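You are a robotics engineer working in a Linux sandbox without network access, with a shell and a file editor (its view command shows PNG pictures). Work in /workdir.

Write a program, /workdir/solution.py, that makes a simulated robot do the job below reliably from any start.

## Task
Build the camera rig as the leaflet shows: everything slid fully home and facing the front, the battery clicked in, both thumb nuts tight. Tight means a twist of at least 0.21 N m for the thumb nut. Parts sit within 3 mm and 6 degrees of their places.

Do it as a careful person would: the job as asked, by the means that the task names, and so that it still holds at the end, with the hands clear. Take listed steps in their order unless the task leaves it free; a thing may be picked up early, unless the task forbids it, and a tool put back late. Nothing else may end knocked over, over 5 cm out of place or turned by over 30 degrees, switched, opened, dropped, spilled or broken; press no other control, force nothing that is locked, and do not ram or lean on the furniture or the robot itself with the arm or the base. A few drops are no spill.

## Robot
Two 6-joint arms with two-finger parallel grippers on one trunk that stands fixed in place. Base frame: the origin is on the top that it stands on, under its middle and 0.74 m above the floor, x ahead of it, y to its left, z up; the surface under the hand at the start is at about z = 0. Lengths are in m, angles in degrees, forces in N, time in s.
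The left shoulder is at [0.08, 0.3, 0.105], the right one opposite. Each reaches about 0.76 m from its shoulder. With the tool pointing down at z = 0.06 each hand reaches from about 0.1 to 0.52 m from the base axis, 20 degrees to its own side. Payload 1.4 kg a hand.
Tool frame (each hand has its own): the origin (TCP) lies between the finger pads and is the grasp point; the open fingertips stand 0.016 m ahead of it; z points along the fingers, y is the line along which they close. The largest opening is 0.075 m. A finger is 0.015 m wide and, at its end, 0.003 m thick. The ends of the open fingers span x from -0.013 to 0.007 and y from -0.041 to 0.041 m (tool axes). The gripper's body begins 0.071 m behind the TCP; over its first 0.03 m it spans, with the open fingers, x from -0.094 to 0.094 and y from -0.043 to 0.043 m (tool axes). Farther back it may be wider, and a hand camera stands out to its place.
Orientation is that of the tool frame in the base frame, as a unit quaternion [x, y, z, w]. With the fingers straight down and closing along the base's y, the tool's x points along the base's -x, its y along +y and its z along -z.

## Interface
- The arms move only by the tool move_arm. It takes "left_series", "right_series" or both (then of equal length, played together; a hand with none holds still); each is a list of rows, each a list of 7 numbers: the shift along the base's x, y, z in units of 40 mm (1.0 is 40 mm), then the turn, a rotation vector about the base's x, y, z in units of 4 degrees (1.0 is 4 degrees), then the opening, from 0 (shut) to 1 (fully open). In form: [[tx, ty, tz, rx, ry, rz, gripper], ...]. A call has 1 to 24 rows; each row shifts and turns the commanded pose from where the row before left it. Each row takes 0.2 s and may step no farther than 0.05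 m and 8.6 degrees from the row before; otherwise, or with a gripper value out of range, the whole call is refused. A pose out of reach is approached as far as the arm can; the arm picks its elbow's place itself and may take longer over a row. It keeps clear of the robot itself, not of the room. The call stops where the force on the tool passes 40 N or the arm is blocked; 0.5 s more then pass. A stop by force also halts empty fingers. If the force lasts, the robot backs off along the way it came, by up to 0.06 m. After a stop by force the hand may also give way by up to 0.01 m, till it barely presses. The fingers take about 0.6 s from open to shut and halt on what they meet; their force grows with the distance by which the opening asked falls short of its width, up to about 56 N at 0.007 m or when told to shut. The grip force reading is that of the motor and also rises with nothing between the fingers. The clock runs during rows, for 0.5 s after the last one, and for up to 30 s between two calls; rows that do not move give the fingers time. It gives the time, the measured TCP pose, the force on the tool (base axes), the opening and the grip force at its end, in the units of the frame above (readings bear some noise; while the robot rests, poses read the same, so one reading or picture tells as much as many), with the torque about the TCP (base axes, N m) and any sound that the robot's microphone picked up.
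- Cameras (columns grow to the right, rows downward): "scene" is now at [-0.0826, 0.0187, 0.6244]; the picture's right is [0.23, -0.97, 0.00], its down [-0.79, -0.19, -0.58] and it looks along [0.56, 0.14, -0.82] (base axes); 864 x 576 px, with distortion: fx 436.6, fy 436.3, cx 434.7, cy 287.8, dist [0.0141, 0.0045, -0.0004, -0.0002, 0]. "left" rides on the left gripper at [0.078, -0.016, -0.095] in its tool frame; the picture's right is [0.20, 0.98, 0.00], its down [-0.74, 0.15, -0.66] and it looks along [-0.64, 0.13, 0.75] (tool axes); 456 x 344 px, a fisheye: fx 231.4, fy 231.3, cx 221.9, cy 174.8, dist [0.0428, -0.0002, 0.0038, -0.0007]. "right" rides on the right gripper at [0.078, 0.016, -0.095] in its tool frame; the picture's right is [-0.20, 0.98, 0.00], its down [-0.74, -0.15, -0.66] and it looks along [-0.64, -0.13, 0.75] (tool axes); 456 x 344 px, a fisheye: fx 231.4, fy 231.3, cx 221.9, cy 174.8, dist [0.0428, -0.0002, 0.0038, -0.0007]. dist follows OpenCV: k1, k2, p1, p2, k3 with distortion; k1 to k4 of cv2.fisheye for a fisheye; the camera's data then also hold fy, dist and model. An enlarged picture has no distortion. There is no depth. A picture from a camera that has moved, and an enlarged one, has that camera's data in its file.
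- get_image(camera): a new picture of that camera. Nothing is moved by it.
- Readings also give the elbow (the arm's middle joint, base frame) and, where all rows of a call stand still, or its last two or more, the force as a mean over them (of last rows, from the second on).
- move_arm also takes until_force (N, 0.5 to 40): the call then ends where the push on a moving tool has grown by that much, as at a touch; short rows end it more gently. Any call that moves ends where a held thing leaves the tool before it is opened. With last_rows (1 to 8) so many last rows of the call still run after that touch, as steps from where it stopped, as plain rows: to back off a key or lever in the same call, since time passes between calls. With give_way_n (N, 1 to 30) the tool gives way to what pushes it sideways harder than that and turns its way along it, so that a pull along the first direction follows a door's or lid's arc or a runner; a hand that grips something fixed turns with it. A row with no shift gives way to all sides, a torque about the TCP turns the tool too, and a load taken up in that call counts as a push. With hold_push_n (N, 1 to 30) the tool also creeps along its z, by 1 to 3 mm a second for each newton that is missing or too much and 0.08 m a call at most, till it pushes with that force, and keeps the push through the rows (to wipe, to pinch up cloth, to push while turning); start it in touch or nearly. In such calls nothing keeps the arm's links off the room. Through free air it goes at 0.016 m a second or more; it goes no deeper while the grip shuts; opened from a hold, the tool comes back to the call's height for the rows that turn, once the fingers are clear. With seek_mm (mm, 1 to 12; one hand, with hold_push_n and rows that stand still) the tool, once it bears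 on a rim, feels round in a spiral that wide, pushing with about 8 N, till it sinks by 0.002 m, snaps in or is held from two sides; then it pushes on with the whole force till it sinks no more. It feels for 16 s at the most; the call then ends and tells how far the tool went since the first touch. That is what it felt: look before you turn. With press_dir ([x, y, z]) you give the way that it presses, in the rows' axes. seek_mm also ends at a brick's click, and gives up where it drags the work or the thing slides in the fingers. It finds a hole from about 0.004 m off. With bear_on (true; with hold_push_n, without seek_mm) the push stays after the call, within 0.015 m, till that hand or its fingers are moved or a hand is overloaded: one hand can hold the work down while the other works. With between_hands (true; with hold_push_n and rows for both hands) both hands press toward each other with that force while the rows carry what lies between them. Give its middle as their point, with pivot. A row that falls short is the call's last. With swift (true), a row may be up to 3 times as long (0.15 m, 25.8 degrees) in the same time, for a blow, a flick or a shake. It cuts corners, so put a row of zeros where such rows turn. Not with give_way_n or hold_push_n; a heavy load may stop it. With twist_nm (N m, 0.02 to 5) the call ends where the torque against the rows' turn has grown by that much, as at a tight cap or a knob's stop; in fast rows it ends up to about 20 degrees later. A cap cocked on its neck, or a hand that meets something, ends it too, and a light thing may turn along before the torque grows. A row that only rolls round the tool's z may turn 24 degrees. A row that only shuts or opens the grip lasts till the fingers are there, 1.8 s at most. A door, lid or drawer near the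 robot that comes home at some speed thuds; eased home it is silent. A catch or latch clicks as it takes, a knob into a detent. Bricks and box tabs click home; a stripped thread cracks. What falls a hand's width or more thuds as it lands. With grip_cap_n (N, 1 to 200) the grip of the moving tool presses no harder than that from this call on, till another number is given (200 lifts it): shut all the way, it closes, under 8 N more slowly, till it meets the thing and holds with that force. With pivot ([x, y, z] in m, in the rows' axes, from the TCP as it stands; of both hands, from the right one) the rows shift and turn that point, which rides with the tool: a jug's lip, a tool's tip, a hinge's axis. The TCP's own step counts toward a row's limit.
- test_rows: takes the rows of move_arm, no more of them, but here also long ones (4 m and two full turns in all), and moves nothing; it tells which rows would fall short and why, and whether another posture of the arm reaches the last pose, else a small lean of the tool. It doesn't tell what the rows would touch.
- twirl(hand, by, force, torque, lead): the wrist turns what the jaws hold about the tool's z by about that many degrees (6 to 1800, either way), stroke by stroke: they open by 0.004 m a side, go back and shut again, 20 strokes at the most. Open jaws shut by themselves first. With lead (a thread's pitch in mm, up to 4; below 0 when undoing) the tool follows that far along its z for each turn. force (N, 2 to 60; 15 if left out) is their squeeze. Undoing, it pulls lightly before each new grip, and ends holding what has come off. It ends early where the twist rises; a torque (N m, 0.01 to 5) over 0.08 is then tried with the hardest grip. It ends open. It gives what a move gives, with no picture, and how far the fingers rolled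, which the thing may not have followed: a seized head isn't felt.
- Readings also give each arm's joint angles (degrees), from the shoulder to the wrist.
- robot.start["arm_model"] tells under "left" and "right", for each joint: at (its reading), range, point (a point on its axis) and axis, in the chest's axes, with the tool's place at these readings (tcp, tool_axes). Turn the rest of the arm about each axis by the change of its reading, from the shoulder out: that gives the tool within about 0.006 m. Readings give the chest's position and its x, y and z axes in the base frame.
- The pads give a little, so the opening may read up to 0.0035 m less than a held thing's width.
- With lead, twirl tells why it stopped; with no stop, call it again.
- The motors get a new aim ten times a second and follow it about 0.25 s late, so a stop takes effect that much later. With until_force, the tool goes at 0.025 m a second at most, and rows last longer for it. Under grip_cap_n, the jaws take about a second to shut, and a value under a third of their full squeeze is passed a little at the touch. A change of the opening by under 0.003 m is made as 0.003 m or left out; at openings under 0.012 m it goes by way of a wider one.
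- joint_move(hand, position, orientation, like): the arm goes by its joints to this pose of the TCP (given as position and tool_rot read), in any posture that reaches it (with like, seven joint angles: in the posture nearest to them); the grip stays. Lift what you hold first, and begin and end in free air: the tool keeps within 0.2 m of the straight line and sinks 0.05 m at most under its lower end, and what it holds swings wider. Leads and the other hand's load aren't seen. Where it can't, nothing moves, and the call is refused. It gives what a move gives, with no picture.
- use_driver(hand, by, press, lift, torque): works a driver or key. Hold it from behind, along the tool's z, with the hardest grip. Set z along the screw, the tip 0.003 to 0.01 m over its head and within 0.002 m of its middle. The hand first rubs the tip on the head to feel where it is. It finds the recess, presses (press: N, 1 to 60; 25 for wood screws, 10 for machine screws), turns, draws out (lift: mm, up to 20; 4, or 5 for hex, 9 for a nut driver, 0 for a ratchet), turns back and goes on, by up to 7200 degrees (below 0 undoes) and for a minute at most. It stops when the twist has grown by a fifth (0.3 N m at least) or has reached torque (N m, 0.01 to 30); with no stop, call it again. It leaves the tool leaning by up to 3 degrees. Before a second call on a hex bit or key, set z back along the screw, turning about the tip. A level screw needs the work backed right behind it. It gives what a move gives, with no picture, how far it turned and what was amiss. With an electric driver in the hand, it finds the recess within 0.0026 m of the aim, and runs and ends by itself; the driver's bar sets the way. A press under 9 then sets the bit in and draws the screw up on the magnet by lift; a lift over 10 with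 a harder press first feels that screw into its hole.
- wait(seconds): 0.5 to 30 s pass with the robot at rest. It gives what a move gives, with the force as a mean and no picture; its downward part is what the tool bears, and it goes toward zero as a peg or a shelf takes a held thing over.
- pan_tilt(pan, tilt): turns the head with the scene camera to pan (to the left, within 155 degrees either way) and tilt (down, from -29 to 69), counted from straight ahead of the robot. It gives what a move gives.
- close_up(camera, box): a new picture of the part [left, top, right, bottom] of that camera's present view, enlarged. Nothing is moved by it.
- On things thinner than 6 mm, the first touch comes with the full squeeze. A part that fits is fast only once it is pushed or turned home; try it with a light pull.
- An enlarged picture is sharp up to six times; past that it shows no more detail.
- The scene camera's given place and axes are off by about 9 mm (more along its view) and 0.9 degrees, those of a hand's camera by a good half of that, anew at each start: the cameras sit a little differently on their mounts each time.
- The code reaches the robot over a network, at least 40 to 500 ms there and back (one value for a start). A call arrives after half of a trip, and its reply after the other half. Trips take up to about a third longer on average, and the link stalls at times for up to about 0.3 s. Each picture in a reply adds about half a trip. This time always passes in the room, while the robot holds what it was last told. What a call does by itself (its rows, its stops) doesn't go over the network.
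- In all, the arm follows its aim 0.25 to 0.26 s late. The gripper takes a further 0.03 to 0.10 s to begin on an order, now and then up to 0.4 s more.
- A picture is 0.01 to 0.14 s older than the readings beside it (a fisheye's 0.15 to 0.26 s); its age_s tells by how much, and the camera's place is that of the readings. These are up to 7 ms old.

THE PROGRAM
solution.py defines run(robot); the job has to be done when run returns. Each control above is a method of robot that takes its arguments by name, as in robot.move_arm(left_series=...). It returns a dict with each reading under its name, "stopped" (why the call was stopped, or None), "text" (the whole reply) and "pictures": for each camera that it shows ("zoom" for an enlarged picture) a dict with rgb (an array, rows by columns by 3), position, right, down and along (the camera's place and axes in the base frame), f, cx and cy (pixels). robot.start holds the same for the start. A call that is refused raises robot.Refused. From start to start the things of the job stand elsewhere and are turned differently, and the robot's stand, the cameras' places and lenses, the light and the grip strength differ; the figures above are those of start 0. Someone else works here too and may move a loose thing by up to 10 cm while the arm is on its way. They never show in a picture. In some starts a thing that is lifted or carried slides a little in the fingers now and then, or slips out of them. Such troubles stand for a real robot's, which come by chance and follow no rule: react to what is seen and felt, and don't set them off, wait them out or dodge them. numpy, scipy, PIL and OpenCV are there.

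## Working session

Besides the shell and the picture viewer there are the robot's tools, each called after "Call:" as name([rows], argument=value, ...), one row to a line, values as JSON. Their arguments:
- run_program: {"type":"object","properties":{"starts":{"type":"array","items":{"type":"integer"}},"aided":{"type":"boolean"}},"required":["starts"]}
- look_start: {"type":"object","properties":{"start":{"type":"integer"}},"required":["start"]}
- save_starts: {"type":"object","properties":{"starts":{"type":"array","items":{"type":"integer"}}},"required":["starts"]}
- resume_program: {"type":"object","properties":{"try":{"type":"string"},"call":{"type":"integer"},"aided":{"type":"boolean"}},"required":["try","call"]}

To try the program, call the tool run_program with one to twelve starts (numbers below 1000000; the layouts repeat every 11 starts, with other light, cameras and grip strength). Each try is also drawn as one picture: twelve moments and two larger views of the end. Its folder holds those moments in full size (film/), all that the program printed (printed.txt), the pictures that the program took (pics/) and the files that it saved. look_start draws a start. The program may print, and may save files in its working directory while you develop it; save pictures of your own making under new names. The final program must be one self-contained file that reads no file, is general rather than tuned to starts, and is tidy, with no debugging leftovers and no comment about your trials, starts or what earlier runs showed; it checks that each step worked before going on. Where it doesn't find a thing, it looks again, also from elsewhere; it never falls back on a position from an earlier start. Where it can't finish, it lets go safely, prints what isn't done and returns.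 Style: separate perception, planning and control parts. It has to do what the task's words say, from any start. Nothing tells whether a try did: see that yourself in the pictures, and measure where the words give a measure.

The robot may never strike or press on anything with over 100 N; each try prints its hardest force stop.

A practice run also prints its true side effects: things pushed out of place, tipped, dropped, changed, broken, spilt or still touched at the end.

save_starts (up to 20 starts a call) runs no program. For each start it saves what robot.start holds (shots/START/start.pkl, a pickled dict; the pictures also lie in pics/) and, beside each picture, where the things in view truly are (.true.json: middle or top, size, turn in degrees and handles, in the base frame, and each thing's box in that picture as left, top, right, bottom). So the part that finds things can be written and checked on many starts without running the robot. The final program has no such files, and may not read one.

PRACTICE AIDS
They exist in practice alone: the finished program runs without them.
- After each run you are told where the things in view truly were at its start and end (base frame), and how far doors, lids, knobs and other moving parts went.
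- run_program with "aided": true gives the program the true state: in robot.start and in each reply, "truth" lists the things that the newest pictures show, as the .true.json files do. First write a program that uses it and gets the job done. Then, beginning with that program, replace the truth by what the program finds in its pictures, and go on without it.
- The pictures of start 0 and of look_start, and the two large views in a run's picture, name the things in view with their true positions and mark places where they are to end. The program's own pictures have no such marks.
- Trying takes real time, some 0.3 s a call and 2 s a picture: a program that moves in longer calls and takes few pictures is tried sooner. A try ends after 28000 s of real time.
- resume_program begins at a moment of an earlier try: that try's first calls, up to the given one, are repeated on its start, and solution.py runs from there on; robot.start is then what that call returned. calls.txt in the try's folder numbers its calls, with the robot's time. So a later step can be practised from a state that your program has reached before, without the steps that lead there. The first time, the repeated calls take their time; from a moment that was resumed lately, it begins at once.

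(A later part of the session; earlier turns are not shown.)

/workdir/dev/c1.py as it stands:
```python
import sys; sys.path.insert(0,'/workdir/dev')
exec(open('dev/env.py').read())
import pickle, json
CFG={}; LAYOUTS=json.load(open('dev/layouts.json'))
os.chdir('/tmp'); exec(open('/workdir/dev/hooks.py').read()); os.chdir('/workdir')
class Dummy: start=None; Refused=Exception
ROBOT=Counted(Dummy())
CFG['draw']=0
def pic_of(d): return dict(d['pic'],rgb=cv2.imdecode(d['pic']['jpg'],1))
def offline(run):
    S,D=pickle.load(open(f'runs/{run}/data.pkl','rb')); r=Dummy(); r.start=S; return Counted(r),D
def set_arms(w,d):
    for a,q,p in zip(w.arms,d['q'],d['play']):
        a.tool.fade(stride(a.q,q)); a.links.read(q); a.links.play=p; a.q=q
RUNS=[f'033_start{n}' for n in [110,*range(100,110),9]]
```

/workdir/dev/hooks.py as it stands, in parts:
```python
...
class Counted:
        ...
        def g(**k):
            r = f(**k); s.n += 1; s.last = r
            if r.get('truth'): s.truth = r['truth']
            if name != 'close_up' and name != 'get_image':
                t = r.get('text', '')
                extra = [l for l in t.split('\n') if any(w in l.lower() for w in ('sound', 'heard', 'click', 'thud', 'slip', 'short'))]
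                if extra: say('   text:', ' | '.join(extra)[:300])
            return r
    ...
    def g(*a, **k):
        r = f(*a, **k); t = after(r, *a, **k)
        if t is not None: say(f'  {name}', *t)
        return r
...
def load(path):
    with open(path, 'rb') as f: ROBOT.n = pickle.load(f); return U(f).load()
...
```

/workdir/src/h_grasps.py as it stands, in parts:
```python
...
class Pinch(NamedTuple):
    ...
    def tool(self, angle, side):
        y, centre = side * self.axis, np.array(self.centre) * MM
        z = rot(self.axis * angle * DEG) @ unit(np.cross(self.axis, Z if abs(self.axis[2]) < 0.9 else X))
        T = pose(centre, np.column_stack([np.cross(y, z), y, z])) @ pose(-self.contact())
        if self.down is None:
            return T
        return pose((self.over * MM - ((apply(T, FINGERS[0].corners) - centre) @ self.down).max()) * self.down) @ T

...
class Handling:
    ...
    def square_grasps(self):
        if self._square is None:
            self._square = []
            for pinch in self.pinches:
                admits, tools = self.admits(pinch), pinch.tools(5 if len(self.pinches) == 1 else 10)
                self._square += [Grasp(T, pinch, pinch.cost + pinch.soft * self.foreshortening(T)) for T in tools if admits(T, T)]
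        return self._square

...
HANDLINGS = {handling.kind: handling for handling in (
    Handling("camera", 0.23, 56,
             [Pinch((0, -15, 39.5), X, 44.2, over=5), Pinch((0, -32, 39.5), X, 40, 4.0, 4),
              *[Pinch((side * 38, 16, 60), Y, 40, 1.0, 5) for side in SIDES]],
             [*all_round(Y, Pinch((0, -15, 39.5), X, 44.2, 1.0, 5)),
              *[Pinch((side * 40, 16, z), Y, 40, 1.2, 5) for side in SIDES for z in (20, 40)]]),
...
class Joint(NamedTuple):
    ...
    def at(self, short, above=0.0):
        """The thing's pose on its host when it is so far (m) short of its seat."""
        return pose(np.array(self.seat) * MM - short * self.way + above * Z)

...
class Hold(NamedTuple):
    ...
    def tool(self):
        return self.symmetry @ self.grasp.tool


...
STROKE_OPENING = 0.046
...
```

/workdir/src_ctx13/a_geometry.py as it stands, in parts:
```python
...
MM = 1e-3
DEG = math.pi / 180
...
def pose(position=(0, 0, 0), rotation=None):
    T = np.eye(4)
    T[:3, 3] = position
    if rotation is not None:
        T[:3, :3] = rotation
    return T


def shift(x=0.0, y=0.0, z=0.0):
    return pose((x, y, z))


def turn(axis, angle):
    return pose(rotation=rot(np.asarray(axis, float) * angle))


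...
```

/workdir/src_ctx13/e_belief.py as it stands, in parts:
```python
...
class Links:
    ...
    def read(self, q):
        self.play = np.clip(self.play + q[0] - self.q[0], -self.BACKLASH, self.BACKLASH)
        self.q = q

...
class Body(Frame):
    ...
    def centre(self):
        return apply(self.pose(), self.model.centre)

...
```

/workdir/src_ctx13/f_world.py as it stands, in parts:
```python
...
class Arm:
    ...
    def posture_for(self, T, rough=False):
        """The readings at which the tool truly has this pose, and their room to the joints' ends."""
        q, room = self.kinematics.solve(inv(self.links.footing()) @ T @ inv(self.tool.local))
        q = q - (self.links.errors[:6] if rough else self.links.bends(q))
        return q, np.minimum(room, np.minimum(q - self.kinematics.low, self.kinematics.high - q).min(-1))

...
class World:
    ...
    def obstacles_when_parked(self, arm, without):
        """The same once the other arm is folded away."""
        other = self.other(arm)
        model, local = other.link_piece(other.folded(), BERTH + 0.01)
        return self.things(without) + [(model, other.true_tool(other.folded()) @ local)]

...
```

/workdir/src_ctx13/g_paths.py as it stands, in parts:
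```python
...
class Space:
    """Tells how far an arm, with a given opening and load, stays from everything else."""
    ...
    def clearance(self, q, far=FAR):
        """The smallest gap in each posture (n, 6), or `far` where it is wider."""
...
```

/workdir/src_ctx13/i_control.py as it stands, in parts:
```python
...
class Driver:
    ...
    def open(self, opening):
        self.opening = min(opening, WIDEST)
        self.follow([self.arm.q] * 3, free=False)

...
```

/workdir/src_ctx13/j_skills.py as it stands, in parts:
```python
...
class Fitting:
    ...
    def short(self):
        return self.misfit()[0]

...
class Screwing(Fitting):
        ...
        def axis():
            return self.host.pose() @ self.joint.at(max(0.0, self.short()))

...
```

```bash
cd /workdir && F='  see.*([^DE]|D )$'; grep -vE "$F" runs/078_start139/log.txt | sed -n '/===== camera/,$p' | grep -vE "slide_to|check_load|  reach|SAVED" | cut -c1-170 | head -80; cat > /tmp/t1.py <<'E'
exec(open('dev/c1.py').read())
import glob
out=[]
for f in sorted(glob.glob('runs/07[38]_start*/state_camera.pkl')):
    try: job=load('/workdir/'+f)
    except Exception as e: print(f,e); continue
    w=job.world
    out.append([(a.links.base.local,a.links.errors) for a in w.arms])
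    print(f[5:17],[ (np.round((a.links.base.local[:3,3]-a.kinematics.base)/MM).tolist(), np.round(a.links.errors[:6]/DEG,1).tolist()) for a in w.arms])
pickle.dump(out,open('dev/cals.pkl','wb'))
E
python3 /tmp/t1.py
```

```text
60 ===== camera cpu 36 15:05:50
65   go_to_lookout 33 left [0.69 0.41 0.22]
67   bear_out hood ok
69   go_to_lookout 24 left [0.18 0.   0.19]
71   bear_out light ok
71      see l filter 0.76 120mm [1.4 6.0 0.0 0.0 0.0 -4.6] WIDE
71      see l grip 0.75 358mm [-0.8 -3.7 0.1 0.1 -0.1 0.1] WIDE
72   go_to_lookout 37 left [0.2  0.19 0.17]
74   bear_out windshield ok
74      see l filter 0.48 231mm [-0.2 0.2 -0.1 0.0 0.1 2.2]  BAD
75      see l microphone 0.78 444mm [0.6 0.8 -0.1 -0.0 -0.0 -5.2] WIDE
75   plan_leg camera l(-38, 16, 60)50deg cost 6.9 put [ 0.27 -0.  ]
78      see l grip 0.90 359mm [2.8 2.3 -0.9 -0.1 0.2 0.4] WIDE
78   overlook True
85 TROUBLE the fingers do not get to the camera
85 ===== camera cpu 40 15:06:36
86   plan_leg camera l(0, -15, 39.5)40deg cost 2.3 seat
89   overlook True
96   seize 43.2/44.2 55.9
109   approach [[1.8, -47.2, 4.5]] doubt [0.3 0.3 0.3 0.2 0.2 0.2]
110   home_in 0.54
112   goes_in 0 True [[-0.1, -33.7, 0.2]] [ 2. -3. -3.] w 43.2
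117   advance short -0.9 beside 1.3 turn 0.5
122   sight camera True short 0.1 beside 1.1 turn 0.6
122 ===== battery cpu 45 15:07:42
122   plan_leg battery l(0, 0, 37.5)20deg cost 2.3 seat
124   overlook True
130   seize 33.2/34 37.6
138      see l battery 0.98 216mm [-0.0 2.8 -0.9 0.2 -0.1 -0.0] WIDE
143   approach [[0.8, -0.4, 33.5], [0.8, -0.4, 33.5]] doubt [0.3 0.4 0.3 0.5 0.3 0.5]
144   home_in 0.25
145   goes_in 0 True [[-0.4, 0.9, 22.7], [-0.4, 0.9, 22.6]] [-1.  0.  1.] w 33.0
148   wiggle 3 short 15.4 beside 1.5 turn 0.7 [-3.  3.  3.] w 33.0
150   wiggle 6 short 7.5 beside 3.7 turn 1.4 [-3.  4.  5.] w 33.0
152   advance short 10.0 beside 2.3 turn 1.0
157      see s camera 1.17 835mm [-0.3 -3.7 -0.7 -0.2 0.3 0.4] WIDE
157   sight battery True short 10.0 beside 0.7 turn 0.9
164   bear_down left [  3.14  -2.55 -32.01] [-23.0, 43.0, 39.0, 73.0, -3.0, -6.0] 
167 TROUBLE the left arm was stopped: stopped in row 10 (left hand): the arm was blocked (hand on something outside); the commanded pose is now the measured one
167    SEND from [-23.0, 43.0, 39.0, 72.0, -4.0, -6.0] to [-23.0, 44.0, 37.0, 73.0, -3.0, -6.0] 11 at [-24.0, 43.0, 39.0, 73.0, -3.0, -6.0] [-3.   1.7  3.1]
168   bear_down left [  3.73  -3.03 -38.01] [-24.0, 43.0, 38.0, 73.0, -3.0, -6.0] 
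171    text: heard: snap
171 TROUBLE the left arm was stopped: stopped in row 9 (left hand): the arm was blocked (hand on something outside); the commanded pose is now the measured one
171    SEND from [-23.0, 43.0, 39.0, 72.0, -3.0, -6.0] to [-23.0, 44.0, 37.0, 74.0, -3.0, -6.0] 11 at [-24.0, 47.0, 36.0, 75.0, -3.0, -6.0] [-3.   0.5  5.7]
172   bear_down left [  4.32  -3.5  -44.01] [-24.0, 46.0, 35.0, 75.0, -3.0, -6.0] heard: snap
174 TROUBLE the left arm was stopped: stopped in row 3 (left hand): the force on the tool passed its limit at 40 N (the readings are from after the stop); the commanded p
174    SEND from [-24.0, 51.0, 18.0, 84.0, -3.0, -6.0] to [-24.0, 55.0, 13.0, 83.0, -3.0, -6.0] 4 at [-24.0, 52.0, 24.0, 79.0, -2.0, -6.0] [-4.6  1.3 -2.5]
174 ===== battery cpu 51 15:09:27
177      see l battery 0.89 238mm [-0.0 -1.4 -9.8 -2.3 0.8 -0.3] WIDE
181   bear_down left [  3.14  -2.55 -32.01] [-25.0, 42.0, 42.0, 70.0, -2.0, 7.0] 
184   bear_down left [  3.73  -3.03 -38.02] [-25.0, 41.0, 43.0, 69.0, -3.0, 7.0] 
187 TROUBLE the left arm was stopped: stopped in row 10 (left hand): the arm was blocked (hand on something outside); the commanded pose is now the measured one
187    SEND from [-25.0, 41.0, 44.0, 69.0, -3.0, 7.0] to [-25.0, 41.0, 43.0, 69.0, -3.0, 8.0] 11 at [-25.0, 41.0, 45.0, 69.0, -3.0, 8.0] [-3.3  1.2  4.6]
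188   bear_down left [  4.31  -3.51 -44.02] [-25.0, 41.0, 44.0, 69.0, -3.0, 8.0] 
191 TROUBLE the left arm was stopped: stopped in row 9 (left hand): the arm was blocked (hand on something outside); the commanded pose is now the measured one
191    SEND from [-25.0, 41.0, 44.0, 69.0, -2.0, 7.0] to [-25.0, 42.0, 43.0, 70.0, -2.0, 7.0] 11 at [-25.0, 43.0, 42.0, 71.0, -3.0, 8.0] [-5.7  3.3  0.9]
192   bear_down left [  5.1   -4.15 -52.02] [-25.0, 43.0, 41.0, 72.0, -3.0, 7.0] 
195      see l stand 1.33 274mm [-1.8 3.7 3.8 -0.1 0.1 0.1] WIDE
196   sight battery True short 0.0 beside 0.6 turn 3.1
197   sight camera True short 3.2 beside 0.1 turn 1.3
198   go_to_lookout 40 left [0.51 0.22 0.17]
200   sight camera True short 3.1 beside 0.4 turn 1.1
200   has_shifted True
200 ===== camera cpu 54 15:10:16
208   regrasp short 2.4 beside 0.3 turn 0.8 w 43.2
211   advance short -1.2 beside 0.9 turn 0.5
216   sight camera True short 0.0 beside 0.2 turn 0.7
216 ===== hood cpu 55 15:10:43
216   plan_leg hood l(26, 0, 38)60deg cost 7.8 put [0.3  0.05]
220   trials l hood 
222   go_to_lookout 39 left [0.67 0.32 0.2 ]
223   trials l hood [T1/1 g0.82 f1.20 e62] [R3/179 g0.75 f1.02 e51]
223   accept hood T3/0 cert 16 [0.75 0.38 0.02]
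223   overlook True
230   seize 29.4/30 33.9
235      see l hood 1.18 159mm [1.7 0.0 -1.1 0.0 -1.6 -0.0] WIDE
236      see s hood 1.30 348mm [-5.8 0.4 -1.4 0.6 1.5 -0.2] WIDE
243   plan_leg hood l(0, 0, 25)50deg cost 1.0 seat
246   overlook True
253   seize 55.3/56 36.9
073_start121 [([14.0, 2.0, -1.0], [0.2, 0.5, 0.2, 3.0, -0.4, -1.4]), ([10.0, -1.0, -1.0], [-0.3, 0.1, 0.5, 1.1, 1.8, -2.5])]
073_start123 [([9.0, 0.0, 1.0], [-0.0, 0.1, 0.2, 1.7, 0.8, -1.2]), ([-1.0, 0.0, 2.0], [-0.1, 0.2, 0.3, -0.9, -0.4, 1.2])]
073_start124 [([-9.0, 0.0, -1.0], [-0.1, 0.0, -0.1, -2.6, -0.1, 2.0]), ([8.0, -1.0, -1.0], [0.1, 0.3, 0.5, 1.6, -0.0, 1.8])]
073_start125 [([11.0, 2.0, -4.0], [-0.5, 0.2, -0.1, 2.6, 1.1, -0.4]), ([13.0, -2.0, -1.0], [-0.2, 0.2, 0.3, 2.6, 0.0, 1.3])]
073_start128 [([13.0, 0.0, -2.0], [0.1, -0.3, 0.5, 2.4, -0.0, -2.4]), ([0.0, 0.0, 4.0], [0.1, 0.4, 0.3, -0.3, -0.1, -1.3])]
073_start130 [([-5.0, 2.0, 3.0], [0.3, -0.0, 0.2, -1.7, -1.4, -1.0]), ([30.0, -4.0, -0.0], [0.0, 0.2, 0.7, 6.3, 0.9, 2.1])]
073_start131 [([5.0, 1.0, 1.0], [0.2, 0.2, 0.3, 0.4, -0.4, -0.5]), ([2.0, 0.0, 1.0], [-0.1, 0.3, 0.4, -0.3, 0.6, 0.7])]
078_start132 [([16.0, 3.0, -3.0], [0.1, 0.3, 0.0, 3.4, -0.5, -2.0]), ([8.0, -2.0, 1.0], [-0.1, 0.2, 0.4, 0.9, 1.3, -2.2])]
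078_start133 [([-6.0, -0.0, 2.0], [0.1, 0.9, -0.0, -2.2, -0.1, 1.2]), ([7.0, 1.0, -0.0], [0.0, 0.1, 0.3, 1.2, -0.4, -0.2])]
078_start134 [([9.0, 1.0, 2.0], [0.0, 0.3, 0.2, 1.8, 0.4, -1.0]), ([0.0, 0.0, 1.0], [-0.1, 0.1, 0.5, -0.9, -0.4, 1.1])]
078_start135 [([-10.0, -1.0, -0.0], [0.0, 0.2, -0.3, -2.5, -0.2, 2.2]), ([9.0, -1.0, -1.0], [0.1, 0.3, 0.5, 1.8, -0.1, 2.1])]
078_start136 [([12.0, -1.0, -2.0], [-0.4, 0.2, 0.1, 2.6, 1.2, -0.3]), ([13.0, -2.0, -2.0], [-0.1, 0.2, 0.3, 2.4, -0.1, 1.8])]
078_start137 [([14.0, 0.0, 0.0], [-0.5, 0.8, 0.5, 2.4, 1.2, -0.2]), ([3.0, 2.0, -1.0], [0.1, 0.3, 0.1, 0.2, -1.1, -1.0])]
078_start138 [([10.0, 7.0, -2.0], [0.1, 0.4, -0.1, 2.2, -0.9, -3.8]), ([10.0, -2.0, 2.0], [-0.3, 0.3, 0.6, 1.3, 0.9, 2.2])]
078_start139 [([14.0, -2.0, -0.0], [0.2, -0.0, 0.6, 2.5, 0.0, -2.8]), ([2.0, -1.0, 3.0], [-0.1, 0.4, 0.5, -0.5, 0.4, -1.6])]
078_start140 [([-14.0, 4.0, 6.0], [0.6, 0.5, 0.2, -3.9, -2.3, -4.0]), ([-9.0, -1.0, 0.0], [0.2, 0.4, -0.6, -1.6, -0.2, -1.8])]
078_start141 [([-5.0, 3.0, 2.0], [0.5, 0.1, 0.1, -1.8, -1.5, -0.9]), ([29.0, -4.0, -1.0], [-0.1, 0.1, 0.7, 6.3, 0.8, 2.3])]
078_start142 [([5.0, 1.0, 2.0], [0.2, 0.4, 0.3, 0.4, -0.5, -0.2]), ([1.0, -2.0, -0.0], [-0.0, 0.2, 0.2, -0.2, 0.3, 0.3])]
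```

```bash
cd /workdir && F='  see.*([^DE]|D )$'; grep -vE "$F" runs/078_start139/log.txt | sed -n '/^253/,$p' | grep -vE "slide_to|check_load|  reach|SAVED|WIDE" | cut -c1-170 | head -70; sed -n '/^class Kinematics/,/def solve/p;/def nearest/,$p' src/a_geometry.py
```

```text
253   seize 55.3/56 36.9
264   approach [[-0.3, -23.8, -0.4]] doubt [0.3 0.3 0.3 0.3 0.2 0.3]
266   home_in 0.24
267   goes_in 0 True [[-0.4, -10.4, -0.5]] [ 4. -5. -1.] w 55.3
270   advance short 0.4 beside 0.1 turn 0.6
273   wiggle 3 short 0.9 beside 2.2 turn 1.7 [-2. -4.  0.] w 55.3
275   advance short 2.9 beside 1.8 turn 1.7
278   wiggle 3 short 1.4 beside 1.6 turn 2.0 [-3. -3.  0.] w 55.3
280   wiggle 6 short 0.0 beside 2.6 turn 2.1 [-3. -7.  0.] w 55.3
282   advance short 3.8 beside 0.5 turn 2.2
287   sight hood True short 2.4 beside 1.1 turn 1.7
294   regrasp short 1.8 beside 0.3 turn 1.7 w 55.3
296   wiggle 3 short -0.5 beside 2.3 turn 1.9 [-3. -3. -1.] w 55.3
298   advance short 0.6 beside 1.0 turn 1.8
303   sight hood True short 1.5 beside 0.6 turn 1.3
303 ===== left grip cpu 64 15:13:54
303   plan_leg grip l(0, 0, 48)50deg cost 1.5 seat
306   overlook True
312   seize 29.1/29 55.7
325   approach [[-1.5, 2.1, 127.5]] doubt [0.6 0.6 0.6 0.8 0.5 1.1]
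327   home_in 0.12
328   goes_in 0 True [[-0.0, -0.1, 120.6]] [-5.  4.  3.] w 29.1
330   wiggle 3 short 99.2 beside 3.0 turn 0.7 [-6.  6.  2.] w 29.1
336   advance short -1.6 beside 1.7 turn 0.5
339   wiggle 3 short -1.1 beside 3.6 turn 1.3 [-5.  6.  2.] w 29.1
341   advance short -0.3 beside 2.2 turn 1.1
346   sight left grip True short 0.3 beside 0.9 turn 0.6
346 ===== right grip cpu 69 15:15:38
346   plan_leg grip r(0, 0, 48)40deg cost 1.2 seat
351   overlook True
357   seize 28.7/29 55.6
370   approach [[-0.4, 1.0, 130.3]] doubt [0.6 0.4 0.5 0.3 0.6 1.0]
373   home_in 0.34
374   goes_in 0 True [[0.2, 0.2, 117.5]] [-5.  0.  2.] w 28.7
381   advance short -1.0 beside 1.9 turn 0.3
386   sight right grip True short 0.1 beside 1.6 turn 1.6
386 ===== top bar cpu 73 15:17:08
386   plan_leg bar l(0, 11, 7.5)0deg cost 4.6 put [0.25 0.33]
392   overlook True
398   seize 31.5/32 55.6
410   plan_leg bar l(45, -16, 7.5)30deg cost 2.0 seat
412   overlook True
419   seize 30.3/31 56
436   approach [[-0.3, 1.2, 29.4], [-0.3, -0.0, 30.2]] doubt [0.3 0.3 0.3 0.2 0.1 0.1]
444   home_in 0.72
445   goes_in 0 True [[0.5, -0.3, 22.2], [0.5, -0.1, 22.5]] [-3.  6.  2.] w 30.3
448   advance short 0.7 beside 1.5 turn 0.4
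453   sight top bar True short 1.9 beside 2.0 turn 1.1
461   regrasp short 1.7 beside 2.0 turn 1.3 w 30.3
463   wiggle 3 short 1.8 beside 2.0 turn 0.4 [-1.  3.  3.] w 30.3
465   wiggle 6 short -0.7 beside 4.0 turn 0.5 [ 1. -1.  1.] w 30.3
467   advance short 1.3 beside 2.0 turn 0.5
472   sight top bar True short 1.6 beside 1.8 turn 1.4
472 ===== left nut cpu 83 15:19:20
472   plan_leg nut l(0, 0, 11)45deg cost 2.0 seat
474   overlook True
480   seize 26.4/28.4 55.8
493   approach [[-1.3, -0.6, 24.7]] doubt [0.7 0.7 0.5 0.7 0.6 1.2]
496   home_in 0.40
497   goes_in 0 True [[-0.2, -0.1, 9.9]] [-4.  4.  2.] w 26.4
499   wiggle 2.5 short 7.0 beside 1.2 turn 0.7 [ 1. -1.  1.] w 26.0
501   advance short 7.9 beside 1.1 turn 0.8
506   sight left nut True short 7.9 beside 0.5 turn 1.3
506   plan_stroke None
506 TROUBLE no hand can turn the left nut
506 ===== left nut cpu 88 15:20:30
506   plan_stroke None
506 TROUBLE no hand can turn the left nut
506 ===== left nut cpu 89 15:20:30
506   plan_stroke None
class Kinematics:
    """One arm. Its joints: swing, shoulder, elbow, wrist pitch, wrist yaw, roll (radians)."""

    UPPER = 0.264
    FORE = (0.245, 0.060)
    WRIST = 0.074
    TOOL = np.array([0.044, 0.0, 0.1663])
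    SHOULDER_OUT = 0.02
    SHOULDER_HEIGHT = 0.105
    STRAIGHTEST = 17 * DEG
    STIFFNESS = np.array([80.0, 80, 80, 5, 5, 5])
    LIMB_RADII = np.array([0.05, 0.045, 0.05, 0.04, 0.04, 0.036])

    def __init__(self, hand, model):
        self.sign = -1.0 if hand == "left" else 1.0
        self.base = np.array([model["point"][0][0], model["point"][0][1], 0.0])
        ends = [self.from_reading(end) for end in np.array(model["range"], float).T]
        self.low, self.high = np.minimum(*ends), np.maximum(*ends)
        self.low[2] = max(self.low[2], self.STRAIGHTEST)

    def from_reading(self, angles):
        a = np.asarray(angles, float)
        return DEG * np.array([self.sign * a[0], a[1], a[3], a[4], self.sign * (90 - a[5]), self.sign * a[6]])

    def measure(self, angles, T):
        """Joint angles that suit both their own readings and that of the tool."""
        q, weights = self.from_reading(angles), 1 / spread_of(0.08, 0.07)
        own, slopes = self.tool(q), self.jacobian(q) * weights[:, None]
        miss = np.concatenate([T[:3, 3] - own[:3, 3], rotvec(T[:3, :3] @ own[:3, :3].T)]) * weights
        return q + np.linalg.solve(slopes.T @ slopes + np.eye(6) / (0.04 * DEG) ** 2, slopes.T @ miss)

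    def chain(self, q):
        """Joint points (..., 6, 3), joint axes (..., 6, 3) and tool pose (..., 4, 4)."""
        q = np.asarray(q, float)
        c, s = np.cos(q[..., 0]), np.sin(q[..., 0])
        out = np.stack([c, s, 0 * c], -1)
        side = np.stack([-s, c, 0 * c], -1)
        up = np.zeros_like(out) + Z

        def pitched(angle):
            return np.sin(angle)[..., None] * out + np.cos(angle)[..., None] * up

        def mix(angle, a, b):
            return np.cos(angle)[..., None] * a + np.sin(angle)[..., None] * b

        fore = q[..., 1] + q[..., 2]
        hand = fore + q[..., 3]
        base = np.zeros_like(out) + self.base
        shoulder = base + self.SHOULDER_OUT * out + self.SHOULDER_HEIGHT * up
        elbow = shoulder + self.UPPER * pitched(q[..., 1])
        wrist = elbow + self.FORE[0] * pitched(fore) + self.FORE[1] * pitched(fore - math.pi / 2)
        ahead, over = pitched(hand), pitched(hand - math.pi / 2)
        centre = wrist + self.WRIST * ahead
        z = mix(q[..., 4], ahead, side)
        across = mix(q[..., 4], side, -ahead)
        x, y = mix(q[..., 5], -over, across), mix(q[..., 5], across, over)
        T = np.zeros(q.shape[:-1] + (4, 4))
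        T[..., :3, 0], T[..., :3, 1], T[..., :3, 2] = x, y, z
        T[..., :3, 3] = centre + self.TOOL[0] * x + self.TOOL[2] * z
        T[..., 3, 3] = 1
        return (np.stack([base, shoulder, elbow, wrist, centre, centre], -2),
                np.stack([up, side, side, side, over, z], -2), T)

    def tool(self, q):
        return self.chain(q)[2]

    def outreach(self, q):
        """How far out from the swing's axis the wrist is; close to it, a pose does not tell the swing."""
        points, axes, _ = self.chain(q)
        return (np.cross(axes[..., 1, :], Z) * (points[..., 4, :] - self.base)).sum(-1)

    def limbs(self, q):
        """The links as rods: their ends (..., 6, 2, 3). LIMB_RADII holds their radii."""
        points, axes, _ = self.chain(q)
        base, shoulder, elbow, wrist, centre = np.moveaxis(points[..., :5, :], -2, 0)
        length, rise = self.FORE
        across = (rise * (wrist - elbow) + length * np.cross(wrist - elbow, axes[..., 2, :])) / (length ** 2 + rise ** 2)
        crank, housing = elbow + rise * across, centre + 0.06 * axes[..., 4, :]
        ends = (base, shoulder), (shoulder, elbow), (elbow, crank), (crank, wrist), (wrist, housing), (housing, centre)
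        return np.stack([np.stack(pair, -2) for pair in ends], -3)

    def jacobian(self, q):
        """Shift of the TCP and turn of the tool, in base axes, per radian of each joint."""
        points, axes, T = self.chain(q)
        return np.vstack([np.cross(axes, T[:3, 3] - points).T, axes.T])

    def solve(self, T):
    def nearest(self, T, q):
        """Joint angles near q, within their ranges, that reach a pose's place and come closest to its turn."""
        def miss(angles):
            return pose_twist(inv(T) @ self.tool(angles)) * [1, 1, 1, 0.04, 0.04, 0.04]

        low, high = self.low + 2 * DEG, self.high - 2 * DEG
        return optimize.least_squares(miss, np.clip(q, low, high), bounds=(low, high), xtol=1e-4).x
```

```bash
cd /workdir && ls runs/078_start139/*.pkl; cat > /tmp/t1.py <<'E'
exec(open('dev/c1.py').read())
job=load('/workdir/runs/078_start139/state_tighten506.pkl'); w=job.world
f=job.fitting; nut=f.body; axis=f.host.pose()@f.joint.at(f.short())
angles = -np.arange(0, 360, 6) * DEG
turns = np.array([axis @ turn(Z, angle) for angle in angles])
arm=w.arms[0]
space = Space(arm, w.obstacles_when_parked(arm, [nut]), w.wall, STROKE_OPENING)
print(axis[:3,3], [(o.kind,o.centre().round(2)) for o in w.bodies])
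for grasp in HANDLINGS["nut"].square_grasps():
    lean = math.acos(np.clip(-grasp.tool[2, 2], -1, 1)) / DEG
    if grasp.tool[0,1]<0: continue
    q, room = arm.posture_for(np.array([turns, shift(z=-8 * MM) @ turns]) @ grasp.tool)
    ok=room.min(0)>0
    if ok.any(): print(round(lean), np.round(room.min(0)[ok]/DEG).astype(int).tolist(), np.round(q[0,ok,4]/DEG).astype(int).tolist(), np.round(space.clearance(q[1,ok],0.01)/MM).astype(int).tolist())
print([round(math.acos(np.clip(-g.tool[2, 2], -1, 1)) / DEG) for g in HANDLINGS["nut"].square_grasps()])
E
python3 /tmp/t1.py; sed -n 20,100p src/c_models.py
```

```text
runs/078_start139/follow.pkl
runs/078_start139/state_battery.pkl
runs/078_start139/state_camera.pkl
runs/078_start139/state_click157.pkl
runs/078_start139/state_click175.pkl
runs/078_start139/state_hood.pkl
runs/078_start139/state_left_grip.pkl
runs/078_start139/state_right_grip.pkl
runs/078_start139/state_start.pkl
runs/078_start139/state_tighten506.pkl
runs/078_start139/state_top_bar.pkl
[0.62 0.17 0.15] [('stand', array([0.54, 0.11, 0.08])), ('easel', array([ 0.68, -0.05,  0.2 ])), ('holder', array([ 0.37, -0.06,  0.01])), ('filter', array([ 0.37, -0.06,  0.03])), ('camera', array([0.53, 0.12, 0.08])), ('battery', array([0.52, 0.09, 0.1 ])), ('hood', array([0.51, 0.15, 0.08])), ('grip', array([0.46, 0.04, 0.09])), ('grip', array([0.62, 0.17, 0.09])), ('bar', array([0.53, 0.11, 0.14])), ('nut', array([0.62, 0.17, 0.16])), ('nut', array([0.39, 0.14, 0.01])), ('light', array([ 0.13, -0.13,  0.03])), ('microphone', array([ 0.27, -0.13,  0.02])), ('windshield', array([0.21, 0.1 , 0.02]))]
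90 [5, 11, 18, 25, 32, 37, 38, 37, 36, 35, 35, 35, 35, 35, 35, 36, 37, 37, 29, 22, 16, 9, 3] [83, 77, 70, 63, 56, 49, 41, 33, 24, 16, 7, -1, -10, -19, -27, -36, -43, -51, -59, -66, -72, -79, -85] [-6, -12, -18, -18, -18, -18, -12, -12, -10, -11, -6, -1, 0, 2, 2, 2, 2, 2, 2, 2, 2, 2, 2]
85 [7, 13, 19, 26, 33, 36, 37, 39, 40, 40, 41, 41, 41, 40, 39, 38, 37, 35, 30, 23, 16, 10, 5] [81, 75, 69, 62, 55, 48, 40, 32, 24, 16, 7, -2, -10, -19, -27, -35, -43, -51, -58, -65, -72, -78, -83] [-1, -10, -19, -19, -19, -15, -12, -12, -11, -10, -2, -1, 0, 2, 2, 2, 2, 2, 2, 2, 2, 2, 2]
80 [11, 16, 21, 28, 32, 34, 35, 37, 38, 39, 39, 39, 39, 38, 38, 37, 35, 33, 31, 25, 19, 13, 9] [77, 72, 67, 60, 54, 47, 39, 31, 23, 15, 7, -2, -10, -18, -26, -34, -42, -49, -56, -63, -69, -75, -79] [0, -9, -10, -9, -8, -10, -12, -11, -9, -6, -2, 1, 1, 1, 2, 2, 2, 2, 2, 2, 2, 2, 1]
75 [6, 18, 23, 27, 29, 32, 33, 35, 36, 36, 37, 37, 37, 36, 36, 34, 33, 31, 29, 26, 22, 16] [72, 69, 64, 58, 51, 45, 38, 30, 22, 15, 7, -2, -10, -18, -25, -33, -40, -48, -54, -61, -66, -71] [2, -9, -10, -10, -10, -9, -8, -8, -5, -5, -1, 1, 1, 1, 1, 1, 1, 2, 2, 2, 2, 1]
70 [13, 20, 24, 27, 29, 31, 32, 33, 34, 35, 35, 34, 34, 33, 32, 30, 29, 26, 23, 18, 11] [64, 60, 55, 49, 42, 36, 29, 21, 14, 6, -2, -9, -17, -24, -32, -39, -45, -52, -57, -62, -67] [-8, -11, -9, -10, -10, -3, -4, -4, -1, 1, 1, 1, 1, 1, 1, 1, 1, 1, 2, 2, 1]
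65 [7, 16, 20, 24, 26, 28, 30, 31, 31, 32, 32, 32, 31, 30, 29, 28, 26, 23, 19, 14] [60, 56, 51, 46, 40, 34, 27, 20, 13, 6, -2, -9, -16, -23, -30, -36, -43, -48, -54, -58] [-4, -10, -10, -10, -10, -9, -2, 2, 2, 1, 1, 1, 1, 1, 1, 1, 1, 1, 1, 2]
60 [11, 16, 20, 23, 25, 26, 28, 28, 29, 29, 29, 28, 27, 26, 24, 22, 19, 15, 9] [52, 47, 42, 37, 31, 25, 19, 12, 5, -2, -8, -15, -22, -28, -34, -40, -45, -50, -54] [-9, -8, -9, -8, -8, 1, 2, 2, 1, 1, 1, 1, 1, 1, 1, 1, 1, 1, 2]
55 [12, 16, 19, 21, 23, 24, 25, 25, 25, 25, 25, 24, 23, 21, 18, 15, 10] [43, 39, 34, 29, 23, 17, 11, 5, -1, -8, -14, -20, -26, -31, -37, -41, -46] [-9, -10, -9, -9, -2, 2, 1, 1, 1, 1, 1, 1, 1, 1, 1, 1, 2]
50 [10, 14, 17, 19, 20, 21, 21, 21, 21, 21, 20, 18, 16, 13, 9] [35, 31, 26, 21, 15, 10, 4, -1, -7, -13, -18, -24, -29, -33, -38] [-4, -4, 1, 3, 2, 1, 1, 1, 1, 1, 1, 1, 1, 1, 2]
45 [7, 11, 13, 15, 16, 16, 17, 16, 16, 14, 13, 10, 5] [27, 23, 19, 14, 9, 4, -1, -6, -12, -16, -21, -26, -30] [5, 5, 4, 2, 1, 1, 1, 1, 1, 1, 2, 2, 2]
40 [2, 7, 8, 9, 9, 9, 8, 6] [16, 12, 8, 3, -1, -6, -10, -15] [3, 2, 1, 1, 1, 2, 2, 2]
40 [1] [-38] [4]
45 [1] [-42] [4]
50 [3, 3] [-49, 47] [3, -10]
55 [8, 2] [-54, 52] [3, -8]
60 [6, 0] [-59, 57] [3, -9]
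65 [3, 8] [-64, 64] [3, -12]
70 [7, 8] [-70, 69] [2, -14]
75 [11, 4] [-75, 74] [2, -19]
80 [4] [-80] [2]
105 [2, 3, 4, 5, 5, 5, 5, 5, 5, 4, 4, 4, 3, 1] [54, 47, 40, 32, 24, 16, 7, -1, -10, -18, -26, -34, -42, -49] [-20, -16, -15, -12, -12, -7, -6, -6, -6, -6, -6, -3, -2, -2]
100 [1, 8, 12, 14, 15, 15, 15, 15, 15, 15, 14, 14, 14, 14, 14, 14, 13, 12, 9, 3] [74, 68, 62, 55, 48, 41, 33, 24, 16, 7, -1, -10, -19, -27, -35, -43, -50, -57, -64, -70] [-20, -21, -19, -17, -19, -16, -12, -12, -12, -8, -7, -6, -6, -6, -3, -1, 0, 0, 1, 1]
95 [6, 11, 18, 25, 28, 27, 26, 26, 25, 25, 25, 24, 24, 24, 25, 25, 25, 26, 25, 23, 16, 10] [82, 76, 70, 63, 56, 49, 41, 33, 25, 16, 7, -1, -10, -19, -27, -36, -43, -51, -58, -65, -72, -78] [-34, -13, -19, -20, -19, -17, -14, -13, -12, -11, -8, -4, -4, -3, -2, -2, 1, 1, 2, 2, 2, 2]
[90, 90, 85, 85, 80, 80, 75, 75, 70, 70, 65, 65, 60, 60, 55, 55, 50, 50, 45, 45, 40, 40, 35, 35, 30, 30, 25, 25, 20, 20, 15, 15, 10, 10, 5, 5, 0, 0, 5, 5, 10, 10, 15, 15, 20, 20, 25, 25, 30, 30, 35, 35, 40, 40, 45, 45, 50, 50, 55, 55, 60, 60, 65, 65, 70, 70, 75, 75, 80, 80, 85, 85, 90, 90, 95, 95, 100, 100, 105, 105, 110, 110, 115, 115, 120, 120, 125, 125, 130, 130, 135, 135, 140, 140, 145, 145, 150, 150, 155, 155, 160, 160, 165, 165, 170, 170, 175, 175, 180, 180, 175, 175, 170, 170, 165, 165, 160, 160, 155, 155, 150, 150, 145, 145, 140, 140, 135, 135, 130, 130, 125, 125, 120, 120, 115, 115, 110, 110, 105, 105, 100, 100, 95, 95]
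    solids = [box((x - half, x + half), (stop, back), (z, z + height), RED)]
    for side in SIDES:
        rail = ((half, front), (half, stop), (gap, stop), (gap, front + 3.5), (gap + 3.5, front))
        solids += [slab([(x + side * a, b) for a, b in rail], (z + lip, z + height), RED),
                   box(sorted((x + side * slot, x + side * half)), (front, stop), (z, z + lip), RED)]
    return solids


def shoe_foot(y):
    """The foot and locking wheel under the light and the microphone."""
    outline = [(i * a, y + j * b) for a, b in ((10, 8.5), (8, 10.5)) for i in SIDES for j in SIDES]
    return [slab(outline, (0, 3.3), GREY, 0.3), Drum((0, y, 3.3), (0, y, 9), 5.5, DARK, drawn=False),
            Drum((0, y, 9), (0, y, 14), 11, DARK, drawn=False)]


def make_models():
    """Each thing's shape; the undrawn solids hide and collide but give no edges."""
    stand = [box(90, 65, (0, 11.5), DARK, 1.5), box(125, (-15.5, 32.1), (31, 40), GREY, 0.7),
             box(28.2, (-63.3, -15.5), (31, 40), GREY, 0.7), Drum((0, 5, 11), (0, 5, 31), 16, DARK, drawn=False),
             *shoe(0, 40, 27.6, 15.7, 20.5, -16.5, 27.2, 32.1, 8.2, 4.5),
             *[Drum((side * 105, 5, 40), (side * 105, 5, 164), 4, GREY, bevel=0.7) for side in SIDES]]
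    bar = [box(125, (-5, 27), (0, 12), GREY, 0.5)]
    for side in SIDES:
        bar += [box(span(side, 29.5, 60.5), (-27, -5), (0, 12), GREY, 0.5),
                Drum((side * 105, 11, -0.02), (side * 105, 11, 12.02), 4.7, STEEL, bevel=0),
                *shoe(side * 45, 12, 15.5, 6.7, 11.5, 0, 22.3, 26.2, 6.2, 4)]
    camera = [box(50, (-4, 36), (10, 42), DARK, 1), box((-50, 10.5), (-4, 36), (42, 69.5), WHITE, 1),
              box((45.1, 50), (-4, 36), (42, 69.5), WHITE, 0.5), box((10.5, 45.1), (-4, 7.6), (42, 69.5), WHITE, 0.5),
              box((10.5, 45.1), (24.3, 36), (42, 69.5), WHITE, 0.5), box(35.5, (36, 36.6), (16, 59.7), DARK, 0),
              Drum((0, -39, 39.5), (0, -22, 39.5), 20, SLATE, bevel=1),
              Drum((0, -22, 39.5), (0, -4, 39.5), 22.1, DARK, bevel=1),
              Drum((-16.3, 22.4, 69.5), (-16.3, 22.4, 71), 9, DARK), Drum((-36.2, 9.7, 69.5), (-36.2, 9.7, 71.3), 4.5, RED),
              box(19.2, (-6, 38), (0, 4.2), DARK, 0.5), box(14, (-4, 36), (4.2, 10), DARK, drawn=False)]
    hood = [*[box(span(side, 24.7, 28), 15, (0, 50), DARK) for side in SIDES],
            box(24.7, 15, (0, 3.3), DARK), box(24.7, 15, (46.7, 50), DARK),
            Drum((0, -1.2, 25), (0, 14.5, 25), 23.5, DARK, bore=20.2)]
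    light = [box(29, (-4.8, 13.5), (16, 59.6), DARK, 1.5), box(23, (-5.1, -4.8), (21, 57), (225, 215, 180), 0),
             box(29, (-13.5, -4.8), (16, 20.3), DARK), *shoe_foot(1.7)]
    for side in SIDES:
        light += [box(span(side, 25.4, 29), (-13.5, -4.8), (20.3, 59), DARK),
                  box(span(side, 21, 25.4), (-13.5, -9.6), (20.3, 59), DARK)]
    microphone = [Drum((0, -42, 34), (0, -1.7, 34), 9.1, GREY, bevel=1), Drum((0, -1.7, 34), (0, 14.5, 34), 13.5, RED, bevel=1),
                  Drum((0, 14.5, 34), (0, 42, 34), 10.2, SLATE, bevel=1), box(5, (1, 11), (14, 22), RED, drawn=False),
                  *shoe_foot(5.8)]
    holder = [box(36, 20, (0, 4.2), PINE, 0.7)]
    for side in SIDES:
        holder += [box(36, span(side, 2.6, 12), (4.2, 22), PINE, 0.7), box(span(side, 26, 36), 2.6, (4.2, 22), PINE, 0.7)]
    plates = []
    for side in SIDES:
        outline = ((-35, 300), (35, 300), (35, 205.3), (30, 200.3), (-30, 200.3), (-35, 205.3))
        plates += [slab([(60 + x, side * y) for x, y in outline], (-1, 0.1), STEEL, 0),
                   Drum((60, side * 300, 0), (60, side * 300, 160), 46, STEEL, drawn=False),
                   *[Drum((x, side * y, -1), (x, side * y, 0.11), 2.8, TABLE_COLOUR, bevel=0)
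                     for x in (40, 80) for y in (210, 250)]]
    board = [(x, y + 0.87 * back, z - 0.5 * back) for x in (-210, 210) for y, z in ((-97, 144), (55, 405)) for back in (0, 2)]
    easel = [Block(board, WHITE, 0), box(228, (-111, 113), (131, 138.5), PINE, 1), box(210, (-94, 99), (138.5, 141), GREY, 0),
             *[box(span(side, 209, 220), (-99, 107), (0, 131), PINE, 1) for side in SIDES],
             Block([(x, y, z) for x in (-170, 170) for y, z in ((-88, 141), (52, 385), (99, 141))], GREY, drawn=False)]
    shapes = dict(
        stand=stand, bar=bar, camera=camera, hood=hood, light=light, microphone=microphone, holder=holder,
        plates=plates, easel=easel,
        filled_holder=holder + [box(25, 2.1, (5, 49), ORANGE), box(13, 2.1, (49, 63), ORANGE, 0.7)],
        windshield=[Drum((0, -15, 15.5), (0, 24.5, 15.5), 15.7, BLUE, bore=9.3, bevel=0),
                    Drum((0, 0, 15.5), (0, 26, 15.5), 14.3, BLUE, bore=10.1, bevel=0), Ball((0, -26, 15.5), (0, -4, 15.5), 15.7, BLUE),
                    Drum((0, -26.05, 15.5), (0, -25, 15.5), 1, (10, 15, 25), bevel=0)],
        filter=[box(25, 2.1, (0, 44), ORANGE), box(13, 2.1, (44, 58), ORANGE, 0.7)],
        battery=[box(17, 8, (0, 28.6), DARK, 0.7), box(17, 8, (28.6, 43), GREEN, 1.2)],
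        grip=[Drum((0, 0, 0), (0, 0, 95), 14.5, WOOD, bore=4.8, bevel=1.4)],
        nut=[Drum((0, 0, 6), (0, 0, 15), 14.2, BRASS, bore=4, bevel=1.2), Drum((0, 0, 0), (0, 0, 6), 8.5, BRASS, bore=4)])
    return {name: Model(solids) for name, solids in shapes.items()}


def make_finger(side):
    """A finger in the tool's axes; its tip touches the plane y = 0."""
    def section(z, back, thick):
        front, inner = 7 + 1.5 * (16 - z) / 66, -0.2 + 2.6 * (16 - z) / 66
        return [(x, side * y, z) for x in (front, back) for y in (inner, thick)]

    tip, bend, kink = section(16, -3.5, 3.1), section(2, -18.1, 5.4), section(-11, -28.2, 7.5)
    middle, root, plate = section(-35, -46.9, 17.3), section(-50, -62, 23.4), section(-70, -96, 24)
    return Model([Block(tip + bend + kink, STEEL, 0), Block(kink + middle, STEEL, 0),
```

```bash
cd /workdir && F='  see.*([^DE]|D )$'; grep -vE "$F" runs/078_start135/log.txt | sed -n '/===== right grip/,$p' | grep -vE "slide_to|SAVED|WIDE" | cut -c1-170 | head -60;  grep -E "plan_leg|=====" runs/078_start135/log.txt | head -12
```

```text
363 ===== right grip cpu 71 15:16:12
364   go_to_lookout 40 left [0.31 0.33 0.19]
366   trials l grip 
367   trials l grip 
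368   trials l grip [F196/5 g0.23 f0.48 e-9] [F143/2 g0.21 f0.18 e-13]
369   trials l grip 
369   search left missing ['grip'] cpu 73
378   trials s grip [F466/4 g0.27 f0.37 e-17] [F480/4 g0.26 f0.38 e-16] [F460/1 g0.25 f0.36 e-17]
379   trials s grip 
380   trials s grip [F466/4 g0.27 f0.35 e-18] [F430/2 g0.22 f0.31 e-20] [F440/1 g0.22 f0.39 e-15]
381   trials s grip [F498/4 g0.16 f0.28 e-21] [F484/4 g0.16 f0.39 e-15]
382   trials s grip [F430/2 g0.21 f0.36 e-17] [F436/1 g0.19 f0.40 e-14]
382   search scene missing ['grip'] cpu 74
386   go_to_lookout 40 right [ 0.25 -0.33  0.21]
388   trials r grip [F386/5 g0.24 f0.12 e-31] [F363/5 g0.20 f0.14 e-30] [F390/3 g0.19 f0.12 e-28]
389   trials r grip 
389   search right missing ['grip'] cpu 75
393   go_to_lookout 40 left [0.52 0.41 0.2 ]
395   trials l grip [F414/6 g0.28 f0.32 e-20] [F391/6 g0.27 f0.30 e-21]
395   search left missing ['grip'] cpu 76
400   go_to_lookout 40 right [0.24 0.2  0.23]
401   search right missing ['grip'] cpu 80
410   trials s grip [F424/90 g0.38 f0.54 e-7] [F424/90 g0.37 f0.53 e-7]
411   trials s grip [F479/90 g0.31 f0.40 e-14] [F478/90 g0.31 f0.39 e-15] [F454/90 g0.28 f0.36 e-17] [F454/90 g0.27 f0.37 e-17] [F463/3 g0.27 f0.37 e-17] [F474/3 g0.27 f0
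412   trials s grip [F421/90 g0.32 f0.58 e-4] [F421/90 g0.32 f0.56 e-5] [F434/90 g0.24 f0.27 e-22] [F434/90 g0.23 f0.27 e-22]
413   trials s grip 
414   trials s grip 
414   search scene missing ['grip'] cpu 85
416   go_to_lookout 40 right [0.42 0.07 0.26]
417   search right missing ['grip'] cpu 88
420   go_to_lookout 40 right [ 0.26 -0.31  0.22]
421   search right missing ['grip'] cpu 90
424   go_to_lookout 40 left [0.49 0.28 0.22]
426   trials l grip [T17/3 g0.40 f0.47 e-11] [T9/3 g0.33 f0.36 e-17] [F44/90 g0.28 f0.53 e-6] [F44/90 g0.28 f0.54 e-6]
427   trials l grip 
428   trials l grip [F249/6 g0.28 f0.32 e-17] [F217/6 g0.25 f0.31 e-19]
428   search left missing ['grip'] cpu 92
437   trials s grip [F423/90 g0.38 f0.53 e-7] [F423/90 g0.37 f0.53 e-7] [F437/90 g0.29 f0.31 e-19]
438   trials s grip [F425/90 g0.35 f0.55 e-6] [F425/90 g0.34 f0.54 e-7] [F429/2 g0.26 f0.39 e-15]
439   trials s grip [F478/90 g0.31 f0.36 e-17] [F477/90 g0.30 f0.35 e-17] [F449/90 g0.27 f0.36 e-17] [F449/90 g0.27 f0.35 e-17] [F464/3 g0.26 f0.36 e-17] [F462/90 g0.26 f
442   trials s grip 
445   trials s grip 
445   search scene missing ['grip'] cpu 97
447   go_to_lookout 40 left [0.19 0.45 0.2 ]
448   search left missing ['grip'] cpu 98
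450   go_to_lookout 40 right [ 0.26 -0.36  0.26]
452   trials r grip [F495/90 g0.45 f0.40 e-9] [F495/90 g0.44 f0.39 e-10]
453   trials r grip [F492/90 g0.36 f0.41 e-14] [F492/90 g0.35 f0.44 e-10] [F494/90 g0.35 f0.33 e-14] [F494/90 g0.35 f0.33 e-15]
454   trials r grip [F495/90 g0.38 f0.38 e-9] [F495/90 g0.38 f0.37 e-10] [F494/90 g0.26 f0.13 e-20] [F494/90 g0.25 f0.12 e-20]
455   trials r grip [F485/90 g0.26 f0.14 e-18] [F485/90 g0.26 f0.16 e-18] [F484/90 g0.22 f0.36 e-12] [F484/90 g0.22 f0.37 e-12] [F450/90 g0.20 f0.14 e-26] [F451/90 g0.19 
456   trials r grip [F495/90 g0.37 f0.36 e-11] [F495/90 g0.37 f0.32 e-13] [F506/90 g0.23 f0.17 e-21] [F503/90 g0.23 f0.14 e-22]
456   search right missing ['grip'] cpu 100
456 TROUBLE the grip is not to be found
456 ===== right grip cpu 100 15:18:47
458   go_to_lookout 40 right [ 0.23 -0.03  0.26]
459   search right missing ['grip'] cpu 103
468   trials s grip [F424/90 g0.37 f0.57 e-5] [F424/90 g0.37 f0.56 e-5]
469   trials s grip [F424/90 g0.38 f0.55 e-6] [F424/90 g0.38 f0.53 e-7] [F438/90 g0.29 f0.31 e-20]
470   trials s grip [F476/90 g0.31 f0.33 e-19] [F476/90 g0.31 f0.34 e-19] [F450/90 g0.27 f0.37 e-16] [F463/3 g0.27 f0.33 e-19] [F474/3 g0.27 f0.33 e-19] [F453/90 g0.26 f0
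471   trials s grip 
91 ===== camera cpu 42 15:07:37
102   plan_leg camera l(0, -15, 39.5)40deg cost 1.1 seat
136 ===== battery cpu 47 15:09:01
136   plan_leg battery l(0, 0, 37.5)30deg cost 0.4 seat
186 ===== hood cpu 51 15:10:41
186   plan_leg hood l(-26, 0, 38)50deg cost 6.1 put [0.5 0.3]
188   plan_leg hood l(-26, 0, 38)50deg cost 6.1 put [0.5 0.3]
211   plan_leg hood l(0, 0, 25)40deg cost 1.1 seat
242 ===== left grip cpu 58 15:12:25
242   plan_leg NONE
242 ===== left grip cpu 59 15:12:26
247   plan_leg grip l(0, 0, 88)S80deg cost 14.3 put [ 0.07 -0.12]
```

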